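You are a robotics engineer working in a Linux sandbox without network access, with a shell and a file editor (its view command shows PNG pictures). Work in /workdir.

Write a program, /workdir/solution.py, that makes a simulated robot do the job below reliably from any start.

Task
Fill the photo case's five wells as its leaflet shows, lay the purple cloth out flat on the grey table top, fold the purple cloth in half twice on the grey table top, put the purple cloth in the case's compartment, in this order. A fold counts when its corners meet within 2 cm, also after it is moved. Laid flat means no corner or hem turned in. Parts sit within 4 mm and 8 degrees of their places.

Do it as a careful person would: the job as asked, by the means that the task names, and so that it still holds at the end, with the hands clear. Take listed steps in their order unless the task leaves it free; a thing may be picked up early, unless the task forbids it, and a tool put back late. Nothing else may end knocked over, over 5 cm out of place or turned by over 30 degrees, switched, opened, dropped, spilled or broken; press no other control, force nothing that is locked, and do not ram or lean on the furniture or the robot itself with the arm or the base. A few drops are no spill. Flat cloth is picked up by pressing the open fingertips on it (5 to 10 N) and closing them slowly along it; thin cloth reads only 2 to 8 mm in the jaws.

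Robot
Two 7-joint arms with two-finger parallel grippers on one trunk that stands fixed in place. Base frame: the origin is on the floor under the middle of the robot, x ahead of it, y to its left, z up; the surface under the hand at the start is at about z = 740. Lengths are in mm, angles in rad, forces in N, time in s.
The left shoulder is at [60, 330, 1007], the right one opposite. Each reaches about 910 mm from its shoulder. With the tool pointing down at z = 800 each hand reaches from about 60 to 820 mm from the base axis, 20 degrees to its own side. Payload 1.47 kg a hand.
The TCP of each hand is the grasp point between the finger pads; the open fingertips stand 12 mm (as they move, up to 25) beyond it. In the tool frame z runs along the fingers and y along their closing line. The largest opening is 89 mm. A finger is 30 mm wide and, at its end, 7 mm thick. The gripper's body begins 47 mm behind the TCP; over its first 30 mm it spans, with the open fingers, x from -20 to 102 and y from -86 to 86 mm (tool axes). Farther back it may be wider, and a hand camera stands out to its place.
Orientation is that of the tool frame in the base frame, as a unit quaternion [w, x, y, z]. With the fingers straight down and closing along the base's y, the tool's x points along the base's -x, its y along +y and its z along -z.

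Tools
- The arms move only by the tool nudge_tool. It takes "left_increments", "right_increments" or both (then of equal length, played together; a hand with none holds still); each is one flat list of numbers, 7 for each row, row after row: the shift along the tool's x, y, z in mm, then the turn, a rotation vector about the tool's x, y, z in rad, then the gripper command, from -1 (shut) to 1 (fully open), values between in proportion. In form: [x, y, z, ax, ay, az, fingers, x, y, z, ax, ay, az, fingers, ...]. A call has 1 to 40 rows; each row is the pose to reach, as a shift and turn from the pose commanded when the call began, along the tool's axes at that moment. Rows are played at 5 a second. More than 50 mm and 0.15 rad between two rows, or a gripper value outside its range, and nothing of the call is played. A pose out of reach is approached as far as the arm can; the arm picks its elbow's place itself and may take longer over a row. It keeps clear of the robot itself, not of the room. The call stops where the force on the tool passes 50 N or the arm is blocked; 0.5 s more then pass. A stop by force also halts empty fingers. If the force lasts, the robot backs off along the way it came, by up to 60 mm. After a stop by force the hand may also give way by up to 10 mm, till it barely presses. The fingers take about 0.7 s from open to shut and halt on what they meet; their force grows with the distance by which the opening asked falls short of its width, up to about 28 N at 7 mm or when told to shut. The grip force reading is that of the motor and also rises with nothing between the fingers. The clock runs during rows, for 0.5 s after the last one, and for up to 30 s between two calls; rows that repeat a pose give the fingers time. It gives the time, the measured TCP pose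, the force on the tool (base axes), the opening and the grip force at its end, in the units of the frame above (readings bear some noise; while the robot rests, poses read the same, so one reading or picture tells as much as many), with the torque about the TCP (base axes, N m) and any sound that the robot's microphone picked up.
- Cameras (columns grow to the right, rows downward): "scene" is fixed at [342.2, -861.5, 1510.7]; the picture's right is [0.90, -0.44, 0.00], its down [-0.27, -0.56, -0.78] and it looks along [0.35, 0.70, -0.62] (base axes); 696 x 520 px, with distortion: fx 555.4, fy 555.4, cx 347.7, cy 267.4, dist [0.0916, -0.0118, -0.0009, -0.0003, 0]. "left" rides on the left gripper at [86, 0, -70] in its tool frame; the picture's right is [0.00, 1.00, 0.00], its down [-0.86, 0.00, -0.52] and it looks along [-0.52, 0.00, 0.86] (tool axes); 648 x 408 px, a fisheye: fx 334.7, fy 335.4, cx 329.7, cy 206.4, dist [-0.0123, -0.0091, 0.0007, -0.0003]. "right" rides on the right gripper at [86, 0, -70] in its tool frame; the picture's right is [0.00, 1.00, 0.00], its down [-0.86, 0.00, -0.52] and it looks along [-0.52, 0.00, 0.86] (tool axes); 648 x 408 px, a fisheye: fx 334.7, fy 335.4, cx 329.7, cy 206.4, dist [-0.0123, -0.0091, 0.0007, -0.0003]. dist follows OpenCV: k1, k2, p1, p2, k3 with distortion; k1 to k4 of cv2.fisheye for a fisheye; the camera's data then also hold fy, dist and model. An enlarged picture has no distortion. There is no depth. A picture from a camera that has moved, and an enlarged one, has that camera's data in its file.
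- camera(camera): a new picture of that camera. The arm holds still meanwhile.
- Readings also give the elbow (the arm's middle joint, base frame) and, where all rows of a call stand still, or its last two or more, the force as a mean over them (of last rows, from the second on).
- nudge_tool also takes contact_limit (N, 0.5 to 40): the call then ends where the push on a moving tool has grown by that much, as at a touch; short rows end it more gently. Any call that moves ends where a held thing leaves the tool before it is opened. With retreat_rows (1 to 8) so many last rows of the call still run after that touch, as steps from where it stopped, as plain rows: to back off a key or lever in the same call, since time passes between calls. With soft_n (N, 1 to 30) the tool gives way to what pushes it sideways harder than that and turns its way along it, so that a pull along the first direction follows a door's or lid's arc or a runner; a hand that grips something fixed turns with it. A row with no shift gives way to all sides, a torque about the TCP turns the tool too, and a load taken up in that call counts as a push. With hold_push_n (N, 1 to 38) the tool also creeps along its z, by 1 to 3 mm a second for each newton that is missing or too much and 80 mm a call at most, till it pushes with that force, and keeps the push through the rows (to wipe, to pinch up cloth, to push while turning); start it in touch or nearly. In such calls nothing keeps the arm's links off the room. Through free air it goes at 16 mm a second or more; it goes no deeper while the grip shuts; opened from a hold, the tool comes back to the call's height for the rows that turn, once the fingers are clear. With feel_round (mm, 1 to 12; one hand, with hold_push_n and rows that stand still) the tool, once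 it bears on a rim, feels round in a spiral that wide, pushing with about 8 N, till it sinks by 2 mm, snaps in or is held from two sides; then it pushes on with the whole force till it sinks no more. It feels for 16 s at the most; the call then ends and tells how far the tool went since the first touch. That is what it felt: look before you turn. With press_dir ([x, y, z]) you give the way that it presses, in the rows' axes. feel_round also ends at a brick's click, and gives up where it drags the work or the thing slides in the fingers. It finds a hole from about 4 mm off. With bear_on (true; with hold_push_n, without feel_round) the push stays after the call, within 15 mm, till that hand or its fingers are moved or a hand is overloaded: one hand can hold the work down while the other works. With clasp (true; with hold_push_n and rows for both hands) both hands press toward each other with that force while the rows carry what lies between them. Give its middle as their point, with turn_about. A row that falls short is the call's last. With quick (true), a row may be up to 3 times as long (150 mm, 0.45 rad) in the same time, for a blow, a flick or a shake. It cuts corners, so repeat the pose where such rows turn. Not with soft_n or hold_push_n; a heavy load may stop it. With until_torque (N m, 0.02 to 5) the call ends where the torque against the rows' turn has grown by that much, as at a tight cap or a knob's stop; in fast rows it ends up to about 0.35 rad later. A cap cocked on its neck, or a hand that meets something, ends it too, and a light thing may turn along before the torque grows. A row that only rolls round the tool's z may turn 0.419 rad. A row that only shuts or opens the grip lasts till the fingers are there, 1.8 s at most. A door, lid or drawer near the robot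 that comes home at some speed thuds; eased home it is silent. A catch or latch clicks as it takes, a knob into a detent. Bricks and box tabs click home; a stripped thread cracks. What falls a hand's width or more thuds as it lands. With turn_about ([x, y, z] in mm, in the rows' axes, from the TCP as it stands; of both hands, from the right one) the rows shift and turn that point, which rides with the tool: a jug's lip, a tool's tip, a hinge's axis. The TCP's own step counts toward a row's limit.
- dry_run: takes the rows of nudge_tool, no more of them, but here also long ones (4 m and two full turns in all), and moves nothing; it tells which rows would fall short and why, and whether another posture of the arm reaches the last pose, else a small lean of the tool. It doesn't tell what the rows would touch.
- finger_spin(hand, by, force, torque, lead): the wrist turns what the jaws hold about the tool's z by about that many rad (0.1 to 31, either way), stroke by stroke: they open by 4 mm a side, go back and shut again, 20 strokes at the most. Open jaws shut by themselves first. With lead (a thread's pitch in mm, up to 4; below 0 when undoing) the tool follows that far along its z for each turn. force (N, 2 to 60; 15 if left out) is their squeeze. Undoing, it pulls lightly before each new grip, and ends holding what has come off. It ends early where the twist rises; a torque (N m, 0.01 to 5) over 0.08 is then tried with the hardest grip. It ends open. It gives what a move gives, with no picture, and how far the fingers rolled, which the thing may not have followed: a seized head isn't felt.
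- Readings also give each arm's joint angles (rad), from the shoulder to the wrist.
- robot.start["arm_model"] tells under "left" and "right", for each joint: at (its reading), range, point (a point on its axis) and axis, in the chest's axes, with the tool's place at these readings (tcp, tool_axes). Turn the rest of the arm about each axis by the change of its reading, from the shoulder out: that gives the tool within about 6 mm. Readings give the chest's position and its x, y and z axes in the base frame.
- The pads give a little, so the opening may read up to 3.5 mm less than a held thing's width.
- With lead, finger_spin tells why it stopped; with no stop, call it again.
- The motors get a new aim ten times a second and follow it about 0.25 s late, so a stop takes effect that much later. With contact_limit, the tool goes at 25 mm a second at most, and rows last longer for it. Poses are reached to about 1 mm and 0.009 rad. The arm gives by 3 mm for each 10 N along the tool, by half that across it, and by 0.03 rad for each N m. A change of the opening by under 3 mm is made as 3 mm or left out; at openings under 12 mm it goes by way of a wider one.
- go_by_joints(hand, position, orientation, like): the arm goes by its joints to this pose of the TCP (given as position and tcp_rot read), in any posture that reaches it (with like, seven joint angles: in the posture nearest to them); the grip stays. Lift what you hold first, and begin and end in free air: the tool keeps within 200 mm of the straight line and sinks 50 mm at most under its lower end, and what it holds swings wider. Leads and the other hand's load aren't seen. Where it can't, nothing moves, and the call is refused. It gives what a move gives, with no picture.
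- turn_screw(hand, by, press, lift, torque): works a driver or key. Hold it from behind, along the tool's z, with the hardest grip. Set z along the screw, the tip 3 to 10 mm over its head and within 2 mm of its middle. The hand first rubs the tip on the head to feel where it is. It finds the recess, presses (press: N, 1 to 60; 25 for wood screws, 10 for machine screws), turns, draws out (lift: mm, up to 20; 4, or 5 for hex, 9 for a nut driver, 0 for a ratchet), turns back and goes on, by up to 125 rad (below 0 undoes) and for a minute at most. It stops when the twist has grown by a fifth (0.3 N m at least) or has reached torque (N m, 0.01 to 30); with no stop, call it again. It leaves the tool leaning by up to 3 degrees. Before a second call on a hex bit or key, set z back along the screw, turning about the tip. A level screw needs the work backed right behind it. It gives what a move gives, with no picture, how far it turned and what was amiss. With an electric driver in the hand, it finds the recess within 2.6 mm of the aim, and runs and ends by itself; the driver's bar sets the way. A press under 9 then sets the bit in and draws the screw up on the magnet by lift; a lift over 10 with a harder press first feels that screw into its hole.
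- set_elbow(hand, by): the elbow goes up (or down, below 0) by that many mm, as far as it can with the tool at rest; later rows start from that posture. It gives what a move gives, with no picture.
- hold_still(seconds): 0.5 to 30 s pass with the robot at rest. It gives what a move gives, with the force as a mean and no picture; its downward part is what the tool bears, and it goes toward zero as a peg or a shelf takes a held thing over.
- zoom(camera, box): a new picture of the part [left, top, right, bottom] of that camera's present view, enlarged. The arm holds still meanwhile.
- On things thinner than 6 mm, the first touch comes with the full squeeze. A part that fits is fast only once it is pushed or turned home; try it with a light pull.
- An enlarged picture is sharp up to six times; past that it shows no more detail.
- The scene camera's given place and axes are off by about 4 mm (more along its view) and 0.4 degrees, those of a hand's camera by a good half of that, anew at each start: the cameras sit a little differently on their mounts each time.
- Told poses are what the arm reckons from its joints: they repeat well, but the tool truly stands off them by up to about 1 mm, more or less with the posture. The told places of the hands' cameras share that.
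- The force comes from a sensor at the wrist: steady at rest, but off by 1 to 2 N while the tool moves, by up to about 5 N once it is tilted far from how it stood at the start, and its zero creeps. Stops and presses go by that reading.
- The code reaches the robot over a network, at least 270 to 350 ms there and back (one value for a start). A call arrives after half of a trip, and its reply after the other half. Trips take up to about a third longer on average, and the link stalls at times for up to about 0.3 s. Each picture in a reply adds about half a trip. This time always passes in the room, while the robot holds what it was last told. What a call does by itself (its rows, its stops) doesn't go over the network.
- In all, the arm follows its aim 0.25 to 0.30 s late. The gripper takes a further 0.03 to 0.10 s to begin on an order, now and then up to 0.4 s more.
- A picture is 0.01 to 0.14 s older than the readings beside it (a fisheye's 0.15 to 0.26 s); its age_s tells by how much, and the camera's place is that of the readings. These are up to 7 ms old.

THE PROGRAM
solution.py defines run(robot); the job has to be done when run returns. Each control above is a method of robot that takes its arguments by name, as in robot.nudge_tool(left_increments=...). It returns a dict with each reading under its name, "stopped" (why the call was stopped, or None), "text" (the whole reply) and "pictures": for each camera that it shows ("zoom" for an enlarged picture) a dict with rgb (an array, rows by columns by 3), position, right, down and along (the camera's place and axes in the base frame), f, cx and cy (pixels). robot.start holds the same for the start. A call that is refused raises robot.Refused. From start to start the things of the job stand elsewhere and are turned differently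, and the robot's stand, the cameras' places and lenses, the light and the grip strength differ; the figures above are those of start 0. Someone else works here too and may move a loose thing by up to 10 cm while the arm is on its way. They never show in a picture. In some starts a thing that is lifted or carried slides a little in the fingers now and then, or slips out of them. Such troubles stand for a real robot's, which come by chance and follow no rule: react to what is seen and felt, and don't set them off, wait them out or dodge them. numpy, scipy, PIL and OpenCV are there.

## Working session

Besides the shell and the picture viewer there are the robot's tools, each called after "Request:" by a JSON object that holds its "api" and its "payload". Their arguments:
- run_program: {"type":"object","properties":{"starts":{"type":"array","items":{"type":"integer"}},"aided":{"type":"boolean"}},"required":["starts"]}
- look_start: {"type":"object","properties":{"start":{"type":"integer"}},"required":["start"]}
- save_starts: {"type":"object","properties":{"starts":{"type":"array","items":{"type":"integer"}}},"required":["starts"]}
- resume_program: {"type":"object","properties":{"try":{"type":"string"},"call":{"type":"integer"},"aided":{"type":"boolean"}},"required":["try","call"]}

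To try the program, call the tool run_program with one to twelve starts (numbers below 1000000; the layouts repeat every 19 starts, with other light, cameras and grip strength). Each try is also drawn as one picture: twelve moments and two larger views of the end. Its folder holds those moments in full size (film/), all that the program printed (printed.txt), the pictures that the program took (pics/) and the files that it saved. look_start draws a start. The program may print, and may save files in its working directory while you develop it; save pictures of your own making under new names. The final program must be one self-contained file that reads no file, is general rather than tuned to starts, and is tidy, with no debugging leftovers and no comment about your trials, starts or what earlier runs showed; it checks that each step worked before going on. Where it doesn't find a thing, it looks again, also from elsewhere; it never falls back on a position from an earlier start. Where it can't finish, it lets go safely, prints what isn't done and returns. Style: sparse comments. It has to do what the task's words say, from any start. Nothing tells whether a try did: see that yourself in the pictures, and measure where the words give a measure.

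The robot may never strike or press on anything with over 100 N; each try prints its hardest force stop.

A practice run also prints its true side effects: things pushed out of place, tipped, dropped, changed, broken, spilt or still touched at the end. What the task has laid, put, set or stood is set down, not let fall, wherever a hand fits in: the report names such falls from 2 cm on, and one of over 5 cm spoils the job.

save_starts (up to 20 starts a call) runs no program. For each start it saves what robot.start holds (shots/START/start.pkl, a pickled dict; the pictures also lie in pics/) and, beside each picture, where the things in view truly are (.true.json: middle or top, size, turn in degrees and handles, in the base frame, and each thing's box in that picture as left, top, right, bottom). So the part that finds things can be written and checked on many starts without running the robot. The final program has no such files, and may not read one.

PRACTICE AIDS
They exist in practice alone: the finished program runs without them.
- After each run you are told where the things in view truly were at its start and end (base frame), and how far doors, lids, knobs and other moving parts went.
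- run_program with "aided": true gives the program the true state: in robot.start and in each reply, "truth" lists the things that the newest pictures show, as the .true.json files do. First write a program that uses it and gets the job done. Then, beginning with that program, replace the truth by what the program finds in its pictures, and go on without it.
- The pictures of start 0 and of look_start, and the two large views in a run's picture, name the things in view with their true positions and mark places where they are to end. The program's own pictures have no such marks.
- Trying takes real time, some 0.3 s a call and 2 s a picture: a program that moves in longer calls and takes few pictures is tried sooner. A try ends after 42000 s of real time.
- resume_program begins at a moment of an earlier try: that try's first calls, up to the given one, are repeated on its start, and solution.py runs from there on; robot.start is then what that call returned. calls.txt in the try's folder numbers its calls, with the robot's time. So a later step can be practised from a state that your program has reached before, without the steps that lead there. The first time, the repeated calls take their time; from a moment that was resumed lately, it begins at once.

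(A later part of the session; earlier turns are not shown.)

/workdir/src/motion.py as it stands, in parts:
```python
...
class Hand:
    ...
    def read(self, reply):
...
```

```bash
cd /workdir; cut -c1-200 runs/072_start385/log.txt | grep -v -E "^\[[0-9]+\] (zoom|camera)" | awk '/^\[5[0-9]\]/{p=1} p' | head -220
```

```text
[50] {right: 10} real=2.3/111 t=96.5 R[395.7,-240.8,885.5] F[0.2,0.0,0.1] w88.8 q[0.4,-0.3,-0.1,2.6,-0.0,0.8,0.2]
  inspect macro lens [408.0, -238.6, 777.9] 60.6 74.0 [408.0, -239.0, 777.0]
  grasp [418.4, -237.5, 799.2] -173.7 0.0 11.4 56.5
[52] {right: 3} real=2.8/118 t=101.5 R[418.6,-237.8,832.9] F[0.2,-0.1,0.1] w56.9 q[0.4,-0.1,-0.1,2.6,-0.0,0.7,0.2]
[53] {right: 8, contact_limit: 5} real=2.1/121 t=104.0 R[418.9,-237.4,799.0] F[0.1,-0.2,0.1] w56.9 q[0.4,0.0,-0.1,2.6,0.0,0.5,0.1]
  at grip [1.5, 0.4, 0.3] 70.1
[55] {right: 5} real=2.2/124 t=106.9 R[419.0,-237.6,799.2] F[0.5,-1.1,0.3] w37.6 q[0.4,-0.0,-0.1,2.6,0.0,0.5,0.1]
[56] {right: 4} real=2.4/127 t=108.7 R[418.0,-237.7,873.7] F[0.2,0.0,-0.6] w37.6 q[0.4,-0.2,-0.1,2.5,-0.0,0.8,0.2]
  stand at [595.0, -235.0, 740.0] 90.0 0 60.6
[57] {right: 17} real=5.2/132 t=113.2 R[595.5,-221.7,894.7] F[0.6,-1.2,-0.1] w37.6 q[0.7,0.8,-0.1,1.4,-0.8,1.6,2.3]
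[58] {right: 15, contact_limit: 8} real=4.9/137 t=117.1 R[595.0,-222.1,825.1] F[0.7,-1.0,0.0] w37.6 q[0.6,0.9,-0.1,1.4,-0.8,1.5,2.4]
  held [-0.6, -0.2, 0.5] 1.9 73.2
[60] {right: 2} real=1.6/140 t=119.1 R[594.2,-221.1,799.2] F[0.6,-1.1,-0.1] w37.6 q[0.7,0.9,-0.2,1.4,-0.8,1.5,2.4]
[61] {right: 10, contact_limit: 2.5} real=2.7/142 t=121.7 R[595.1,-221.1,779.5] F[1.0,-1.0,0.9] w37.6 q[0.7,1.0,-0.2,1.4,-0.8,1.5,2.4] !! ["stopped in row 9 (right hand): the force on the tool changed
[62] {right: 5} real=2.1/144 t=123.8 R[594.8,-220.8,779.2] F[0.7,-1.1,0.5] w48.4 q[0.7,1.0,-0.2,1.4,-0.8,1.5,2.4]
[63] {right: 4} real=1.3/146 t=125.7 R[594.5,-168.1,833.0] F[0.7,-1.0,0.5] w48.4 q[0.7,1.0,-0.1,1.2,-0.7,1.7,2.4]
[64] {right: 3} real=1.1/147 t=127.3 R[594.8,-167.7,953.2] F[0.7,-1.4,0.3] w48.4 q[0.8,0.8,-0.2,1.2,-0.7,1.8,2.2]
[65] {right: 9} real=1.9/149 t=130.0 R[596.3,-224.5,874.3] F[0.2,0.1,0.0] w88.8 q[0.2,0.4,-0.0,1.9,0.0,0.9,1.9]
[67] {right: 10} real=1.9/152 t=133.4 R[585.0,-230.5,874.5] F[0.3,0.1,0.0] w88.8 q[0.1,0.3,0.1,1.9,-0.1,0.9,0.7]
  inspect macro lens [595.3, -234.8, 760.3] 0.7 76.2 [595.0, -235.0, 759.0]
  grasp [595.3, -234.8, 782.7] -225.0 0.0 15.2 56.5
[69] {right: 6} real=1.8/155 t=136.6 R[594.7,-234.1,815.3] F[0.3,0.1,-0.1] w56.9 q[0.1,0.4,0.1,1.9,-0.1,0.8,1.0]
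[70] {right: 8, contact_limit: 5} real=1.7/157 t=139.1 R[595.2,-235.2,782.3] F[0.4,0.2,-0.1] w56.9 q[0.1,0.5,0.1,1.9,-0.1,0.7,1.0]
  at grip [0.1, -0.4, -0.3] 80.2
[72] {right: 5} real=2.1/161 t=142.3 R[595.3,-235.2,782.8] F[0.3,0.2,0.1] w37.6 q[0.1,0.5,0.1,1.9,-0.1,0.7,1.0]
[73] {right: 4} real=1.8/162 t=144.0 R[595.6,-234.6,868.1] F[0.4,0.0,-0.7] w37.6 q[0.1,0.4,0.1,1.9,-0.0,0.9,1.0]
[74] {right: 6} real=2.2/165 t=146.3 R[395.5,-228.9,867.0] F[0.4,0.1,-0.6] w37.6 q[0.1,-0.3,0.2,2.6,0.1,0.8,1.0]
  held [-0.1, -0.4, 0.8] 0.7 77.8
  well [-0.3, 0.1]
[77] {right: 4} real=2.1/170 t=149.1 R[406.3,-239.7,820.7] F[0.3,0.1,-0.4] w37.6 q[0.1,-0.1,0.2,2.6,0.0,0.6,1.0]
[78] {right: 12, contact_limit: 3} real=3.3/174 t=152.3 R[407.5,-239.5,794.8] F[0.2,-0.2,0.3] w37.6 q[0.1,-0.0,0.2,2.6,0.0,0.5,1.0] !! ["stopped in row 12 (right hand): the force on the tool changed b
  depth 0.6
[79] {right: 5} real=1.8/175 t=154.3 R[407.5,-239.4,794.8] F[0.4,0.1,0.1] w48.4 q[0.1,-0.0,0.2,2.6,0.0,0.5,1.0]
[80] {right: 3} real=1.0/176 t=155.8 R[407.4,-239.3,855.4] F[0.3,0.0,0.0] w48.8 q[0.1,-0.2,0.2,2.6,0.0,0.7,1.0]
[81] {right: 5} real=1.8/178 t=157.8 R[378.7,-195.1,966.1] F[0.3,-0.3,0.1] w48.8 q[0.2,-0.5,0.3,2.5,-0.1,1.0,1.2]
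[83] {right: 12} real=2.5/182 t=161.7 R[382.0,-236.6,966.6] F[0.3,0.1,0.1] w48.8 q[0.5,-0.6,-0.3,2.6,-0.1,0.9,-0.6]
  seated? puck light [0.7, 1.7, 1.9] 0.5 78.3
  seated? macro lens [1.2, 0.1, -1.4] 0.1 68.1
[85] {right: 4} real=1.3/184 t=164.2 R[338.5,-350.4,892.5] F[0.3,0.2,0.1] w88.8 q[0.3,-0.6,-0.3,2.8,-0.2,1.0,-0.4]
[87] {right: 10} real=2.1/188 t=167.7 R[341.9,-338.2,892.6] F[0.3,-0.1,0.2] w88.8 q[0.0,-0.6,-0.1,2.8,-0.0,0.9,0.7]
  inspect ball head [353.5, -346.1, 777.5] 0.1 83.0 [353.0, -347.0, 777.0]
  grasp [353.4, -346.0, 791.6] -225.0 0.0 19.4 47.0
[89] {right: 3} real=1.3/191 t=170.4 R[353.6,-345.9,843.1] F[0.4,0.1,0.1] w47.2 q[0.0,-0.4,-0.1,2.8,-0.0,0.7,0.8]
[90] {right: 12, contact_limit: 5} real=2.3/193 t=173.7 R[353.1,-346.5,790.7] F[0.3,0.1,0.4] w47.2 q[0.0,-0.2,-0.1,2.9,-0.0,0.5,0.8]
  at grip [-0.7, 0.0, -0.4] 80.2
[92] {right: 5} real=2.3/197 t=176.9 R[353.2,-346.5,790.9] F[0.4,-0.1,0.5] w28.8 q[0.0,-0.2,-0.1,2.9,-0.0,0.5,0.8]
[93] {right: 4} real=2.1/199 t=178.8 R[353.3,-346.3,867.5] F[0.1,0.1,0.0] w18.8 q[-0.0,-0.5,-0.1,2.8,-0.0,0.8,0.8] !! ['stopped in row 4 (right hand): the held thing left the tool; the commanded pose 
[94] {right: 5} real=1.6/201 t=181.1 R[398.6,-171.4,867.4] F[0.3,0.1,0.2] w18.8 q[0.1,-0.2,0.3,2.5,0.1,0.8,1.4]
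[95] {right: 3} real=2.0/203 t=183.2 R[398.9,-172.6,895.9] F[0.2,0.0,-0.1] w88.3 q[0.1,-0.2,0.3,2.5,0.1,0.9,1.4]
[97] {right: 10} real=2.0/206 t=186.7 R[393.2,-182.8,895.1] F[0.2,0.1,0.1] w88.3 q[0.3,-0.3,0.1,2.5,0.0,0.9,0.2]
  inspect ball head [404.2, -181.2, 780.0] 0.0 0.0 [381.0, -360.0, 777.0]
[99] {right: 12} real=3.7/217 t=193.8 R[445.4,-273.4,1127.8] F[-0.1,0.2,0.3] w88.3 q[0.4,-0.3,-0.3,1.9,0.2,1.5,-1.5]
  spotted ball head [([380.0, -360.0], 44), ([407.0, -238.0], 50), ([453.0, -381.0], 27)]
  spotted putty pot [([453.0, -370.0], 72)]
  spotted lens spray [([413.0, -386.0], 63)]
[101] {right: 7} real=2.2/222 t=197.4 R[376.7,-371.0,892.4] F[0.1,0.1,0.2] w88.3 q[0.2,-0.4,-0.3,2.7,-0.2,0.9,-1.3]
[103] {right: 10} real=2.0/225 t=200.8 R[368.9,-361.3,892.6] F[0.2,0.0,0.2] w88.3 q[-0.0,-0.5,-0.1,2.7,-0.0,0.9,-0.2]
  inspect ball head [381.9, -359.6, 777.5] 0.1 80.4 [381.0, -360.0, 777.0]
  grasp [381.9, -359.6, 791.6] -240.0 0.0 13.9 47.0
[105] {right: 10} real=2.3/230 t=204.9 R[381.3,-359.6,842.0] F[0.3,0.1,0.2] w46.8 q[-0.2,-0.3,0.1,2.7,0.0,0.7,0.9]
[106] {right: 12, contact_limit: 5} real=2.5/233 t=208.3 R[382.8,-359.7,791.7] F[0.2,-0.1,0.3] w46.8 q[-0.2,-0.1,0.1,2.8,0.0,0.5,0.9]
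  at grip [-0.7, 0.8, -0.5] 89.7
[108] {right: 5} real=2.3/236 t=211.5 R[382.6,-359.7,791.8] F[0.0,-0.1,0.3] w28.8 q[-0.2,-0.1,0.1,2.8,0.0,0.5,0.9]
[109] {right: 4} real=1.8/238 t=213.3 R[382.2,-359.7,868.7] F[0.3,-0.1,0.1] w18.8 q[-0.2,-0.3,0.1,2.7,0.1,0.8,0.9] !! ['stopped in row 4 (right hand): the held thing left the tool; the commanded pose 
[110] {right: 5} real=1.5/240 t=215.5 R[398.7,-171.6,868.0] F[0.2,-0.1,0.1] w18.8 q[-0.0,-0.2,0.4,2.5,0.1,0.8,1.4]
[111] {right: 3} real=1.1/241 t=217.0 R[398.9,-172.2,895.9] F[0.5,0.1,-0.1] w88.3 q[-0.0,-0.3,0.4,2.5,0.1,0.9,1.4]
[113] {right: 10} real=1.9/244 t=220.5 R[394.0,-182.8,894.9] F[0.2,0.1,0.1] w88.3 q[0.1,-0.3,0.3,2.5,0.1,0.9,0.2]
  inspect ball head [404.2, -181.2, 780.0] 0.0 0.0 [419.0, -334.0, 764.0]
[115] {right: 12} real=4.4/255 t=228.6 R[445.1,-272.1,1129.4] F[0.4,0.3,0.3] w88.3 q[0.3,-0.3,-0.2,1.9,0.2,1.5,-1.5]
  spotted ball head [([409.0, -329.0], 61), ([408.0, -238.0], 49), ([451.0, -381.0], 23)]
  spotted putty pot [([453.0, -370.0], 72)]
  spotted lens spray [([413.0, -386.0], 63)]
[117] {right: 7} real=1.9/259 t=232.0 R[407.1,-340.2,891.3] F[0.4,0.1,0.4] w88.3 q[0.2,-0.3,-0.2,2.6,-0.1,0.9,-1.4]
[119] {right: 10} real=2.1/262 t=235.5 R[398.1,-330.8,893.4] F[0.3,0.0,0.1] w88.3 q[-0.0,-0.3,-0.0,2.6,0.0,0.9,-0.2]
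  inspect ball head [419.6, -333.2, 764.0] 89.1 81.6 [419.0, -334.0, 764.0]
  grasp [429.4, -326.6, 777.5] -145.9 33.0 -0.7 38.0
[121] {right: 7} real=4.9/275 t=244.0 R[430.2,-326.6,828.4] F[0.6,0.1,0.1] w38.4 q[0.1,0.3,0.1,2.1,-0.3,1.3,-0.3]
[122] {right: 12, contact_limit: 5} real=2.7/277 t=247.3 R[429.0,-326.3,777.6] F[0.2,0.0,1.3] w38.4 q[0.1,0.4,0.1,2.1,-0.3,1.2,-0.2]
  at grip [2.2, 0.9, 0.2] 78.0
[124] {right: 5} real=3.3/282 t=250.5 R[429.3,-326.1,778.4] F[0.4,-0.8,3.3] w28.3 q[0.1,0.4,0.1,2.1,-0.3,1.2,-0.2]
[125] {right: 4} real=2.1/284 t=252.2 R[428.7,-326.1,854.7] F[0.5,0.0,-0.8] w28.3 q[0.1,0.2,0.1,2.1,-0.3,1.4,-0.3]
  stand at [595.0, -235.0, 740.0] -90.0 0 56.3
[126] {right: 17} real=1.9/286 t=254.2 R[455.4,-314.5,910.3] F[0.2,0.2,0.0] w18.4 q[-0.0,0.2,0.1,2.0,-0.1,1.4,-0.6] !! ['heard: thud', 'stopped in row 5 (right hand): the held thing left the tool; the
[127] {right: 37, contact_limit: 8} real=5.9/292 t=262.7 R[594.7,-249.2,826.0] F[-0.1,0.0,0.8] w18.4 q[-0.5,0.6,0.3,1.8,0.9,1.1,-2.3]
[128] {right: 9} real=2.3/294 t=265.5 R[445.6,-273.4,1128.9] F[0.0,0.0,0.0] w88.8 q[-0.4,-0.3,0.3,1.9,0.4,1.6,-1.7]
  spotted ball head [([552.0, -293.0], 64), ([408.0, -238.0], 48), ([449.0, -380.0], 22)]
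  spotted putty pot [([453.0, -370.0], 72)]
  spotted lens spray [([413.0, -386.0], 64)]
[130] {right: 8} real=1.9/298 t=269.1 R[550.3,-304.5,869.8] F[0.1,0.0,0.1] w88.8 q[-0.3,0.2,0.4,2.1,-0.1,0.9,-1.4]
[132] {right: 11} real=1.9/301 t=272.8 R[540.6,-296.1,869.4] F[0.2,0.1,0.3] w88.8 q[-0.2,0.2,0.3,2.1,-0.1,0.8,-0.2]
  inspect ball head [552.3, -296.7, 755.6] 89.1 73.1 [551.0, -297.0, 755.0]
  grasp [555.5, -294.5, 771.3] 33.9 11.0 5.1 38.0
[134] {right: 22} real=5.0/310 t=281.4 R[555.7,-294.6,823.3] F[0.2,-0.1,0.4] w37.6 q[-0.1,0.2,0.1,2.3,0.1,0.5,2.5]
[135] {right: 12, contact_limit: 5} real=2.7/313 t=284.8 R[556.4,-295.0,770.9] F[0.1,-0.2,0.4] w37.6 q[-0.1,0.4,0.1,2.3,0.2,0.3,2.4]
  at grip [0.2, 0.4, -0.2] 91.9
[137] {right: 5} real=1.9/316 t=287.5 R[556.4,-295.1,771.1] F[0.1,-0.2,0.5] w28.3 q[-0.1,0.4,0.1,2.3,0.2,0.3,2.4]
[138] {right: 4} real=1.9/318 t=289.3 R[556.0,-294.7,855.8] F[0.1,0.0,-0.4] w28.3 q[-0.1,0.1,0.1,2.3,0.2,0.6,2.5]
  stand at [595.0, -235.0, 740.0] 36.0 90 12.1
[139] {right: 6} real=5.5/329 t=294.4 R[598.3,-232.1,886.5] F[0.1,-0.1,-0.2] w28.3 q[0.0,0.2,0.2,2.1,0.1,0.7,2.6]
[140] {right: 16, contact_limit: 8} real=4.8/334 t=298.6 R[598.5,-233.0,815.5] F[0.0,-0.3,-0.2] w28.3 q[0.0,0.4,0.1,2.1,0.1,0.5,2.6]
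  held [-0.9, 0.2, 1.0] 0.9 97.8
[142] {right: 2} real=1.8/337 t=300.6 R[597.6,-233.6,791.3] F[0.1,-0.3,-0.2] w28.3 q[-0.0,0.4,0.2,2.1,0.1,0.4,2.6]
[143] {right: 10, contact_limit: 2.5} real=2.9/340 t=303.3 R[598.0,-233.0,771.0] F[0.3,-0.2,0.4] w28.3 q[0.0,0.5,0.2,2.1,0.1,0.4,2.6] !! ["stopped in row 9 (right hand): the force on the tool changed 
[144] {right: 5} real=2.2/342 t=305.7 R[597.9,-232.9,770.9] F[0.1,-0.2,0.5] w38.9 q[0.0,0.5,0.2,2.1,0.1,0.4,2.6]
[145] {right: 4} real=1.1/343 t=307.4 R[587.8,-240.5,854.5] F[0.1,-0.3,0.3] w38.9 q[-0.0,0.3,0.2,2.1,0.1,0.6,2.6]
[146] {right: 3} real=1.2/344 t=308.9 R[588.2,-240.1,975.4] F[-0.1,-0.1,0.6] w38.9 q[-0.0,0.1,0.1,2.0,0.1,0.9,2.6]
[147] {right: 7} real=1.5/346 t=311.2 R[598.9,-224.2,869.1] F[-0.1,-0.2,0.1] w88.8 q[0.0,0.4,0.2,1.9,-0.1,0.9,2.2]
[149] {right: 11} real=2.3/349 t=314.9 R[586.0,-228.3,870.0] F[0.2,-0.2,0.2] w88.8 q[-0.2,0.3,0.4,1.9,-0.2,0.9,1.0]
  inspect ball head [593.3, -234.4, 755.1] 89.1 75.5 [593.0, -235.0, 755.0]
  grasp [590.1, -236.8, 770.0] 36.6 22.0 14.7 47.0
[151] {right: 16} real=3.3/356 t=320.8 R[590.0,-236.7,821.6] F[0.0,-0.3,0.5] w46.8 q[-0.1,0.3,0.3,2.3,0.4,0.3,2.3]
[152] {right: 12, contact_limit: 5} real=2.0/358 t=324.1 R[590.1,-237.1,769.8] F[-0.1,-0.3,0.7] w46.8 q[-0.1,0.4,0.3,2.3,0.4,0.1,2.2]
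  at grip [1.3, 0.1, 0.3] 89.3
[154] {right: 5} real=2.6/362 t=327.3 R[590.3,-237.2,770.0] F[-0.2,-0.3,0.8] w28.8 q[-0.1,0.4,0.3,2.3,0.4,0.1,2.2]
[155] {right: 4} real=2.0/364 t=329.0 R[590.0,-237.1,855.8] F[-0.1,-0.2,0.0] w28.8 q[-0.1,0.2,0.2,2.3,0.4,0.4,2.3]
  stand at [595.0, -235.0, 740.0] 90.0 0 66.6
[156] {right: 17} real=5.3/369 t=333.4 R[595.5,-220.0,888.0] F[0.7,-1.2,0.2] w28.8 q[0.5,0.8,0.1,1.3,-1.0,1.8,2.4]
[157] {right: 15, contact_limit: 8} real=4.6/374 t=337.3 R[595.3,-220.3,818.7] F[0.6,-1.2,0.2] w28.8 q[0.5,1.0,0.1,1.3,-1.0,1.7,2.5]
  held [0.2, 0.0, 0.1] 1.2 88.1
[159] {right: 2} real=1.9/377 t=339.2 R[594.6,-220.1,791.3] F[0.7,-1.0,0.0] w28.8 q[0.5,1.0,0.1,1.3,-1.0,1.7,2.5]
[160] {right: 10, contact_limit: 2.5} real=3.3/380 t=342.0 R[594.5,-220.5,771.4] F[0.9,-1.4,0.9] w28.8 q[0.5,1.1,0.1,1.3,-1.0,1.7,2.5] !! ["stopped in row 9 (right hand): the force on the tool changed
[161] {right: 5} real=2.2/382 t=344.2 R[594.4,-220.5,771.3] F[0.6,-1.2,0.7] w38.9 q[0.5,1.1,0.1,1.3,-1.0,1.7,2.5]
[162] {right: 4} real=1.4/384 t=345.9 R[593.9,-164.7,818.7] F[0.8,-1.4,0.7] w38.9 q[0.6,1.1,0.1,1.1,-0.9,1.9,2.4]
[163] {right: 3} real=1.3/385 t=347.5 R[594.2,-164.4,938.7] F[0.7,-1.2,0.3] w38.9 q[0.6,0.9,0.1,1.1,-0.9,2.0,2.3]
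[164] {right: 10} real=2.2/387 t=350.5 R[595.8,-224.1,883.9] F[-0.2,0.2,-0.2] w88.8 q[-0.1,0.4,0.3,1.9,-0.1,1.0,2.0]
[166] {right: 10} real=2.5/391 t=354.1 R[585.0,-229.8,883.3] F[0.1,-0.2,0.3] w88.8 q[-0.3,0.3,0.5,1.9,-0.2,0.9,0.8]
  inspect ball head [595.3, -235.4, 769.6] 0.4 79.6 [595.0, -236.0, 768.0]
  grasp [595.2, -235.4, 783.8] -225.0 0.0 15.2 47.0
[168] {right: 5} real=1.7/395 t=357.1 R[595.6,-235.0,834.6] F[0.0,-0.1,0.5] w46.8 q[-0.2,0.4,0.4,1.9,-0.2,0.9,1.1]
[169] {right: 12, contact_limit: 5} real=2.2/398 t=360.4 R[595.4,-235.6,783.6] F[0.0,-0.2,0.4] w47.2 q[-0.2,0.5,0.4,1.9,-0.3,0.7,1.2]
  at grip [-1.0, 0.4, -1.7] 86.7
[171] {right: 5} real=2.3/401 t=363.5 R[595.4,-235.6,783.7] F[-0.1,-0.1,0.5] w28.8 q[-0.2,0.5,0.4,1.9,-0.3,0.7,1.1]
[172] {right: 4} real=2.2/403 t=365.5 R[595.2,-235.4,868.9] F[0.0,-0.1,0.2] w18.8 q[-0.2,0.4,0.5,1.9,-0.2,0.9,1.1] !! ['stopped in row 4 (right hand): the held thing left the tool; the commanded pose 
[173] {right: 6} real=1.9/405 t=367.8 R[399.2,-171.9,868.4] F[0.0,-0.1,0.4] w18.8 q[-0.1,-0.2,0.6,2.5,0.1,0.8,1.4]
[174] {right: 3} real=1.3/407 t=369.8 R[398.6,-172.1,895.5] F[0.0,-0.1,0.2] w88.3 q[-0.1,-0.3,0.6,2.5,0.2,0.9,1.4]
[176] {right: 10} real=2.4/411 t=373.4 R[393.8,-182.4,895.1] F[0.0,-0.1,0.4] w88.3 q[0.0,-0.3,0.4,2.5,0.1,0.9,0.2]
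  inspect ball head [398.4, -217.9, 777.2] 74.8 25.5 [563.0, -246.0, 755.0]
[178] {right: 12} real=4.3/420 t=380.9 R[445.6,-273.5,1127.8] F[0.0,0.0,0.3] w88.3 q[0.2,-0.3,-0.2,1.9,0.2,1.5,-1.6]
  spotted ball head [([562.0, -243.0], 65), ([407.0, -238.0], 50), ([449.0, -379.0], 25)]
  spotted putty pot [([453.0, -370.0], 71)]
  spotted lens spray [([412.0, -386.0], 62)]
[180] {right: 7} real=2.1/423 t=384.3 R[561.6,-253.8,878.5] F[0.1,0.1,0.6] w88.3 q[0.2,0.2,-0.1,2.0,0.0,0.9,-1.5]
[182] {right: 10} real=2.2/427 t=387.9 R[551.5,-247.0,879.1] F[0.1,0.0,0.4] w88.3 q[0.3,0.2,-0.2,2.1,0.0,0.9,-0.2]
  inspect ball head [564.5, -245.6, 755.7] 89.1 72.4 [563.0, -246.0, 755.0]
  grasp [563.5, -246.0, 771.5] 20.1 11.0 17.7 47.0
[184] {right: 21} real=5.3/436 t=396.6 R[563.2,-246.8,870.4] F[0.0,-0.1,0.4] w50.9 q[0.6,0.2,-0.4,2.2,0.2,0.6,2.5]
[185] {right: 5} real=1.8/438 t=398.5 R[562.8,-246.1,822.4] F[-0.1,-0.2,0.6] w47.5 q[0.6,0.3,-0.4,2.2,0.3,0.5,2.7]
[186] {right: 12, contact_limit: 5} real=2.0/440 t=401.8 R[563.6,-245.1,771.9] F[0.0,-0.2,0.7] w47.5 q[0.5,0.4,-0.3,2.2,0.4,0.4,2.6]
  at grip [0.6, 0.5, -0.9] 89.3
[188] {right: 5} real=2.7/444 t=405.4 R[563.6,-245.0,772.0] F[0.0,0.0,0.9] w28.8 q[0.5,0.4,-0.3,2.2,0.4,0.4,2.6]
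[189] {right: 4} real=1.9/446 t=407.1 R[563.6,-245.3,857.1] F[0.0,-0.1,-0.2] w28.8 q[0.6,0.2,-0.4,2.2,0.2,0.6,2.8]
  stand at [595.0, -235.0, 740.0] 36.0 90 11.9
[190] {right: 6} real=5.1/454 t=412.2 R[594.6,-236.1,886.1] F[-0.2,-0.1,0.1] w28.8 q[0.5,0.2,-0.4,2.1,0.3,0.7,2.5]
[191] {right: 15, contact_limit: 8} real=4.1/458 t=416.1 R[593.8,-235.7,817.0] F[0.0,-0.2,0.1] w28.8 q[0.5,0.4,-0.3,2.1,0.4,0.5,2.3]
  held [-0.9, 0.2, 1.0] 0.9 91.1
[193] {right: 2} real=1.9/461 t=418.0 R[593.7,-236.0,792.0] F[-0.1,0.0,-0.1] w28.8 q[0.5,0.4,-0.3,2.1,0.5,0.5,2.3]
[194] {right: 10, contact_limit: 2.5} real=3.2/464 t=420.7 R[593.9,-236.0,772.0] F[0.2,-0.1,0.5] w28.8 q[0.5,0.5,-0.3,2.1,0.5,0.5,2.3] !! ["stopped in row 9 (right hand): the force on the tool changed
[195] {right: 5} real=1.9/466 t=423.0 R[593.8,-236.0,771.9] F[0.1,-0.1,0.5] w38.9 q[0.5,0.5,-0.3,2.1,0.5,0.5,2.3]
[196] {right: 4} real=1.2/468 t=424.7 R[583.9,-243.1,855.6] F[0.1,-0.2,0.5] w38.9 q[0.5,0.3,-0.4,2.1,0.3,0.6,2.4]
[197] {right: 3} real=1.2/469 t=426.5 R[585.2,-242.9,976.5] F[-0.2,0.0,0.5] w38.9 q[0.6,0.1,-0.4,2.0,0.2,0.9,2.5]
[198] {right: 7} real=1.5/470 t=428.8 R[598.5,-224.3,869.6] F[0.3,0.1,0.3] w88.8 q[0.5,0.4,-0.3,1.8,0.2,0.9,2.0]
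[200] {right: 11} real=2.1/473 t=432.5 R[586.5,-228.3,869.4] F[0.2,-0.1,0.4] w88.8 q[0.3,0.3,-0.2,1.9,0.1,0.9,0.8]
  inspect ball head [594.2, -236.1, 755.1] 88.9 77.0 [594.0, -237.0, 754.0]
  grasp [591.0, -238.5, 770.0] 36.9 22.0 14.6 47.0
[202] {right: 16} real=4.3/481 t=440.0 R[590.4,-238.5,820.5] F[-0.1,-0.2,0.8] w46.8 q[0.4,0.3,-0.2,2.2,0.7,0.3,2.0]
[203] {right: 12, contact_limit: 5} real=2.2/484 t=443.4 R[591.5,-237.8,770.2] F[-0.1,-0.2,0.8] w46.8 q[0.3,0.4,-0.1,2.2,0.9,0.3,1.9]
  at grip [1.0, 0.4, -0.0] 91.3
[205] {right: 5} real=2.9/488 t=446.5 R[591.5,-237.9,770.4] F[-0.2,-0.4,1.0] w28.8 q[0.3,0.4,-0.1,2.2,0.9,0.3,1.9]
[206] {right: 4} real=2.0/490 t=448.3 R[591.3,-239.0,856.9] F[0.1,-0.2,0.1] w28.8 q[0.4,0.2,-0.3,2.2,0.6,0.4,2.1]
  stand at [595.0, -235.0, 740.0] 90.0 0 66.8
[207] {right: 17} real=5.1/495 t=452.7 R[595.3,-218.5,886.9] F[0.9,-1.2,0.5] w28.8 q[0.8,0.9,-0.4,1.4,-0.7,1.6,2.3]
[208] {right: 15, contact_limit: 8} real=4.3/499 t=456.6 R[594.7,-220.0,817.1] F[0.8,-1.4,0.6] w28.8 q[0.8,1.0,-0.4,1.4,-0.6,1.5,2.3]
  held [0.4, -0.5, 0.1] 1.2 92.8
[210] {right: 2} real=1.6/502 t=458.6 R[594.4,-219.8,791.0] F[0.8,-1.3,0.4] w28.8 q[0.8,1.1,-0.4,1.3,-0.6,1.5,2.4]
[211] {right: 10, contact_limit: 2.5} real=2.8/505 t=461.3 R[595.0,-219.1,771.0] F[0.9,-1.7,1.3] w28.8 q[0.8,1.1,-0.4,1.3,-0.6,1.5,2.4] !! ["stopped in row 9 (right hand): the force on the tool change
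[212] {right: 5} real=1.6/507 t=463.4 R[594.9,-218.9,771.0] F[0.8,-1.5,1.1] w38.9 q[0.8,1.1,-0.4,1.3,-0.6,1.5,2.4]
[213] {right: 4} real=1.1/508 t=465.2 R[595.0,-162.9,817.9] F[0.8,-1.4,0.7] w38.9 q[0.9,1.1,-0.4,1.1,-0.6,1.7,2.3]
[214] {right: 3} real=1.0/509 t=466.7 R[595.4,-163.5,938.0] F[1.2,-1.4,0.7] w38.9 q[0.9,0.9,-0.4,1.1,-0.6,1.8,2.2]
STOPPED the ball head could not be put in its well
[215] {left: 10, right: 10} real=2.3/511 t=469.8 L[370.0,429.7,1032.2] F[-0.1,0.1,0.1] w88.8 q[0.3,-0.6,-0.5,2.3,-0.3,1.4,-1.8] R[369.7,-429.4,1033.0] F[0.5,-0.3,0.2] w38.9 q[0.6,-0.7,-0.7,2.3,-0.4,1.
END 0 469.8
```

```bash
cd /workdir; cut -c1-230 runs/072_start385/log.txt | grep -v -E "^\[[0-9]+\] (zoom|camera)" | sed -n 1,60p; ls runs/072_start385/pics | head -80 | tr '\n' ' '
```

```text
[1] {left: 13, right: 13} real=2.2/2 t=3.4 L[480.0,278.8,1235.5] F[0.2,-0.3,-0.1] w88.8 q[0.4,-0.1,-0.4,1.4,0.3,1.8,-1.5] R[479.4,-276.4,1229.3] F[-0.1,0.1,0.0] w88.8 q[1.5,-0.4,-1.2,1.5,0.0,1.7,-1.3]
  room [603.5, -10.0] [386.7, -110.9] 100.2 [364.8, 140.7]
[4] {left: 7} real=2.1/8 t=7.5 L[370.2,430.8,1032.8] F[-0.1,0.0,-0.1] w88.8 q[0.2,-0.6,-0.4,2.3,-0.2,1.4,-1.5]
[5] {right: 7} real=1.9/10 t=10.0 R[423.4,-240.2,967.0] F[0.2,-0.2,-0.2] w88.8 q[1.4,-0.6,-1.1,2.3,-0.4,1.3,-1.7]
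[7] {right: 5} real=2.0/13 t=12.6 R[469.4,-228.4,865.3] F[0.1,0.1,0.1] w88.8 q[1.8,-0.3,-1.5,2.4,-0.4,0.8,-1.7]
[9] {right: 13} real=3.0/18 t=16.7 R[383.2,-234.8,966.3] F[0.2,-0.1,0.1] w88.8 q[0.9,-0.7,-0.6,2.6,-0.4,1.0,-0.1]
[11] {right: 12} real=2.9/22 t=20.6 R[388.4,-194.1,966.7] F[0.1,-0.4,0.1] w88.8 q[0.6,-0.4,-0.1,2.5,-0.3,1.1,1.6]
[13] {right: 5} real=1.4/25 t=23.1 R[340.3,-207.2,865.3] F[0.3,0.0,0.0] w88.8 q[0.6,-0.4,-0.2,2.8,-0.1,0.8,1.4]
  calibrated [1.9, -1.8, -1.8, 5.5, 4.4, 1.9] 99.1
[15] {right: 20} real=4.2/31 t=29.2 R[446.5,-272.6,1128.0] F[0.1,0.2,-0.1] w88.8 q[1.3,-0.6,-0.9,1.9,-0.2,1.5,-1.1]
[16] set_elbow {hand: right, by: 36.84538819765686} real=1.3/33 t=30.9 R[446.1,-273.0,1128.3] F[0.0,0.0,0.1] w88.8 q[0.7,-0.4,-0.5,1.9,0.1,1.5,-1.4]
  spotted puck light [([524.0, -379.0], 48), ([234.0, -47.0], 32), ([231.0, -358.0], 26), ([282.0, -303.0], 23), ([510.0, -66.0], 22), ([338.0, -434.0], 22), ([426.0, -299.0], 22)]
  spotted macro lens [([278.0, -395.0], 71), ([186.0, -36.0], 39), ([192.0, -120.0], 36), ([191.0, -154.0], 34), ([356.0, -346.0], 47), ([553.0, -416.0], 29), ([486.0, -388.0], 20), ([556.0, -422.0], 29)]
  spotted ball head [([350.0, -345.0], 48), ([274.0, -399.0], 61), ([453.0, -381.0], 15)]
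  spotted putty pot [([453.0, -368.0], 69)]
  spotted lens spray [([395.0, -371.0], 68)]
[18] {right: 7} real=3.5/44 t=37.1 R[521.1,-390.1,880.3] F[0.1,0.0,0.1] w88.8 q[0.5,0.1,-0.7,2.2,0.1,0.9,-1.5]
[20] {right: 10} real=1.9/47 t=40.6 R[512.6,-379.9,881.3] F[0.3,0.0,0.2] w88.8 q[0.6,0.1,-0.7,2.2,0.1,0.8,-0.3]
  inspect puck light [524.7, -383.7, 766.6] 0.1 79.5 [524.0, -384.0, 765.0]
  grasp [524.7, -383.7, 789.5] -165.0 0.0 22.1 70.0
[22] {right: 5} real=1.7/51 t=43.7 R[524.4,-384.7,817.8] F[0.2,0.1,0.1] w70.3 q[0.6,0.3,-0.7,2.2,0.3,0.7,-0.6]
[23] {right: 7, contact_limit: 5} real=2.0/53 t=46.1 R[524.4,-383.6,789.2] F[0.2,0.1,0.1] w70.3 q[0.5,0.4,-0.6,2.2,0.3,0.6,-0.6]
  at grip [0.0, -0.6, -0.6] 82.5
[25] {right: 5} real=2.8/58 t=49.2 R[524.6,-383.6,789.6] F[-0.1,0.1,0.5] w51.6 q[0.5,0.4,-0.6,2.2,0.3,0.6,-0.6]
[26] {right: 4} real=2.7/61 t=51.0 R[524.8,-383.7,865.1] F[0.2,-0.1,-0.7] w51.6 q[0.6,0.2,-0.7,2.2,0.2,0.8,-0.5]
[27] {right: 7} real=3.2/64 t=53.5 R[319.4,-241.4,864.9] F[0.3,0.1,-0.7] w51.6 q[0.7,-0.6,-0.4,2.8,-0.3,0.9,-0.2]
  held [-0.3, 1.0, 0.5] 0.6 83.3
  well [-0.0, -0.9]
[30] {right: 4} real=2.4/70 t=56.3 R[334.0,-226.3,818.6] F[0.0,-0.1,-0.5] w51.6 q[0.8,-0.4,-0.5,2.8,-0.3,0.6,-0.2]
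[31] {right: 12, contact_limit: 3} real=3.9/74 t=59.5 R[335.2,-225.9,792.4] F[0.2,-0.3,0.5] w51.6 q[0.8,-0.2,-0.5,2.9,-0.3,0.5,-0.2] !! ["stopped in row 11 (right hand): the force on the tool changed by as much as was asked; the c
  depth 0.4
[32] {right: 5} real=2.4/76 t=61.7 R[335.2,-225.9,792.4] F[0.2,-0.1,0.1] w61.6 q[0.8,-0.2,-0.5,2.9,-0.2,0.5,-0.2]
[33] {right: 3} real=1.1/77 t=63.2 R[335.1,-225.5,852.9] F[0.2,0.1,0.0] w61.6 q[0.8,-0.5,-0.4,2.8,-0.3,0.8,-0.2]
[34] {right: 5} real=1.4/78 t=65.2 R[379.1,-233.5,967.4] F[0.0,-0.2,0.1] w61.6 q[0.7,-0.7,-0.4,2.6,-0.2,1.0,-0.3]
[36] {right: 12} real=2.5/83 t=69.2 R[381.2,-191.8,966.2] F[0.4,-0.5,0.2] w61.6 q[0.4,-0.5,0.1,2.5,-0.2,1.0,1.4]
  seated? puck light [0.7, 1.5, 2.3] 0.4 77.0
[38] {right: 7} real=2.0/86 t=72.1 R[305.8,-393.1,880.5] F[0.3,0.3,-0.1] w88.8 q[0.1,-0.4,-0.3,2.7,-0.1,1.2,1.4]
[40] {right: 10} real=2.1/89 t=75.6 R[297.4,-399.6,882.7] F[0.3,0.1,-0.2] w88.8 q[0.3,-0.5,-0.5,2.7,-0.3,1.2,0.2]
  inspect macro lens [279.3, -397.2, 769.9] 0.3 73.8 [278.0, -398.0, 768.0]
  grasp [280.9, -391.1, 795.2] 75.0 15.0 13.1 56.5
[42] {right: 14} real=3.3/94 t=80.8 R[280.1,-391.3,827.8] F[0.5,-0.1,0.1] w55.9 q[-0.1,-0.6,0.1,3.0,-0.3,0.8,2.0]
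[43] {right: 8, contact_limit: 5} real=2.3/97 t=83.4 R[281.5,-391.1,795.5] F[0.3,-0.2,0.0] w55.9 q[-0.2,-0.5,0.1,3.0,-0.4,0.6,2.1]
  at grip [-0.6, -0.3, -1.0] 76.5
[45] {right: 5} real=2.4/100 t=86.5 R[281.4,-391.0,795.7] F[0.5,-0.2,0.3] w37.6 q[-0.2,-0.5,0.1,3.0,-0.4,0.6,2.1]
[46] {right: 4} real=2.2/103 t=88.2 R[281.1,-391.1,870.5] F[0.3,-0.2,-0.9] w37.6 q[-0.1,-0.7,0.0,2.9,-0.3,1.0,1.9]
[47] {right: 7} real=2.9/106 t=90.7 R[396.5,-221.5,871.1] F[0.3,-0.4,0.1] w28.1 q[0.2,-0.3,0.2,2.6,-0.3,0.8,1.7] !! ['stopped in row 7 (right hand): the held thing left the tool; the commanded pose is now the measured one']
[48] {right: 3} real=1.4/107 t=92.9 R[401.3,-229.5,886.9] F[0.1,0.0,-0.1] w88.8 q[0.2,-0.3,0.1,2.6,0.0,0.8,1.4]
[50] {right: 10} real=2.3/111 t=96.5 R[395.7,-240.8,885.5] F[0.2,0.0,0.1] w88.8 q[0.4,-0.3,-0.1,2.6,-0.0,0.8,0.2]
  inspect macro lens [408.0, -238.6, 777.9] 60.6 74.0 [408.0, -239.0, 777.0]
  grasp [418.4, -237.5, 799.2] -173.7 0.0 11.4 56.5
[52] {right: 3} real=2.8/118 t=101.5 R[418.6,-237.8,832.9] F[0.2,-0.1,0.1] w56.9 q[0.4,-0.1,-0.1,2.6,-0.0,0.7,0.2]
[53] {right: 8, contact_limit: 5} real=2.1/121 t=104.0 R[418.9,-237.4,799.0] F[0.1,-0.2,0.1] w56.9 q[0.4,0.0,-0.1,2.6,0.0,0.5,0.1]
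  at grip [1.5, 0.4, 0.3] 70.1
[55] {right: 5} real=2.2/124 t=106.9 R[419.0,-237.6,799.2] F[0.5,-1.1,0.3] w37.6 q[0.4,-0.0,-0.1,2.6,0.0,0.5,0.1]
[56] {right: 4} real=2.4/127 t=108.7 R[418.0,-237.7,873.7] F[0.2,0.0,-0.6] w37.6 q[0.4,-0.2,-0.1,2.5,-0.0,0.8,0.2]
  stand at [595.0, -235.0, 740.0] 90.0 0 60.6
[57] {right: 17} real=5.2/132 t=113.2 R[595.5,-221.7,894.7] F[0.6,-1.2,-0.1] w37.6 q[0.7,0.8,-0.1,1.4,-0.8,1.6,2.3]
[58] {right: 15, contact_limit: 8} real=4.9/137 t=117.1 R[595.0,-222.1,825.1] F[0.7,-1.0,0.0] w37.6 q[0.6,0.9,-0.1,1.4,-0.8,1.5,2.4]
  held [-0.6, -0.2, 0.5] 1.9 73.2
[60] {right: 2} real=1.6/140 t=119.1 R[594.2,-221.1,799.2] F[0.6,-1.1,-0.1] w37.6 q[0.7,0.9,-0.2,1.4,-0.8,1.5,2.4]
000_left.json 000_left.png 000_right.json 000_right.png 000_scene.json 000_scene.png 002_left.json 002_left.png 003_right.json 003_right.png 007_zoom.json 007_zoom.png 010_zoom.json 010_zoom.png 012_zoom.json 012_zoom.png 015_zoom.json 015_zoom.png 017_zoom.json 017_zoom.png 021_right.json 021_right.png 024_zoom.json 024_zoom.png 026_zoom.json 026_zoom.png 030_zoom.json 030_zoom.png 035_zoom.json 035_zoom.png 036_zoom.json 036_zoom.png 045_zoom.json 045_zoom.png 047_zoom.json 047_zoom.png 050_zoom.json 050_zoom.png 052_zoom.json 052_zoom.png 056_zoom.json 056_zoom.png 063_zoom.json 063_zoom.png 065_zoom.json 065_zoom.png 069_zoom.json 069_zoom.png 076_zoom.json 076_zoom.png 085_zoom.json 085_zoom.png 087_zoom.json 087_zoom.png 091_zoom.json 091_zoom.png 095_zoom.json 095_zoom.png 097_zoom.json 097_zoom.png 104_zoom.json 104_zoom.png 106_zoom.json 106_zoom.png 109_zoom.json 109_zoom.png 111_zoom.json 111_zoom.png 115_zoom.json 115_zoom.png 121_zoom.json 121_zoom.png 123_zoom.json 123_zoom.png 126_right.json 126_right.png 128_zoom.json 128_zoom.png 130_zoom.json 130_zoom.png 
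```

```bash
cd /workdir; cat > v/slips.py <<'E'
import glob,re,sys
for f in sorted(glob.glob('runs/0[5-7]*_start*/log.txt')):
    L=open(f).read().split('\n'); kind=None; ev=[]; picks=0; lastgrasp=-9
    for i,l in enumerate(L):
        if l.startswith('PHASE lay'): break
        m=re.match(r'  inspect (\w+ \w+) \S+ \S+ \S+ (\S+)',l)
        if m: kind=m.group(1); tilt=m.group(2)
        if l.startswith('  at grip'): lastgrasp=i; picks+=1
        if 'held thing left' in l:
            m=re.match(r'\[(\d+)\] \{right: (\d+)',l); r=re.search(r'row (\d+)',l)
            ev.append(f"{kind.split()[-1] if kind else None}(tilt{tilt},call+{i-lastgrasp-1},row{r.group(1)}/{m.group(2) if m else '?'})")
    if picks: print(f[5:-8],picks,' '.join(ev))
E
python3 v/slips.py | awk 'NF>2' ; python3 v/slips.py | wc -l
```

```text
053_start100 6 light(tilt0.1,call+1,row4/4)
053_start90 6 light(tilt1.0,call+1,row4/4)
066_start176 4 lens(tilt1.0,call+2,row5/7)
066_start177 7 lens(tilt0.5,call+7,row4/4)
066_start181 6 lens(tilt2.6,call+1,row4/4)
066_start185 6 light(tilt0.7,call+1,row4/4)
067_start188 13 pot(tilt94.2,call+1,row4/4)
067_start192 14 lens(tilt0.3,call+1,row4/4) lens(tilt0.3,call+1,row4/4)
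068_start200 3 light(tilt158.1,call+1,row4/4)
068_start203 14 light(tilt0.2,call+2,row8/10)
068_start204 12 head(tilt0.1,call+1,row4/4)
068_start206 16 spray(tilt86.8,call+3,row15/15)
068_start211 4 light(tilt0.1,call+1,row4/4) light(tilt0.1,call+7,row1/5)
069_start218 8 spray(tilt87.5,call+4,row15/15)
072_start380 10 light(tilt0.1,call+1,row4/4) head(tilt0.2,call+2,row5/6) head(tilt0.2,call+2,row6/6)
072_start383 7 pot(tilt89.9,call+3,row5/15)
072_start385 12 lens(tilt0.3,call+2,row7/7) head(tilt0.1,call+1,row4/4) head(tilt0.1,call+1,row4/4) head(tilt89.1,call+3,row5/17) head(tilt0.4,call+1,row4/4)
072_start395 3 head(tilt0.2,call+1,row4/4)
72
```

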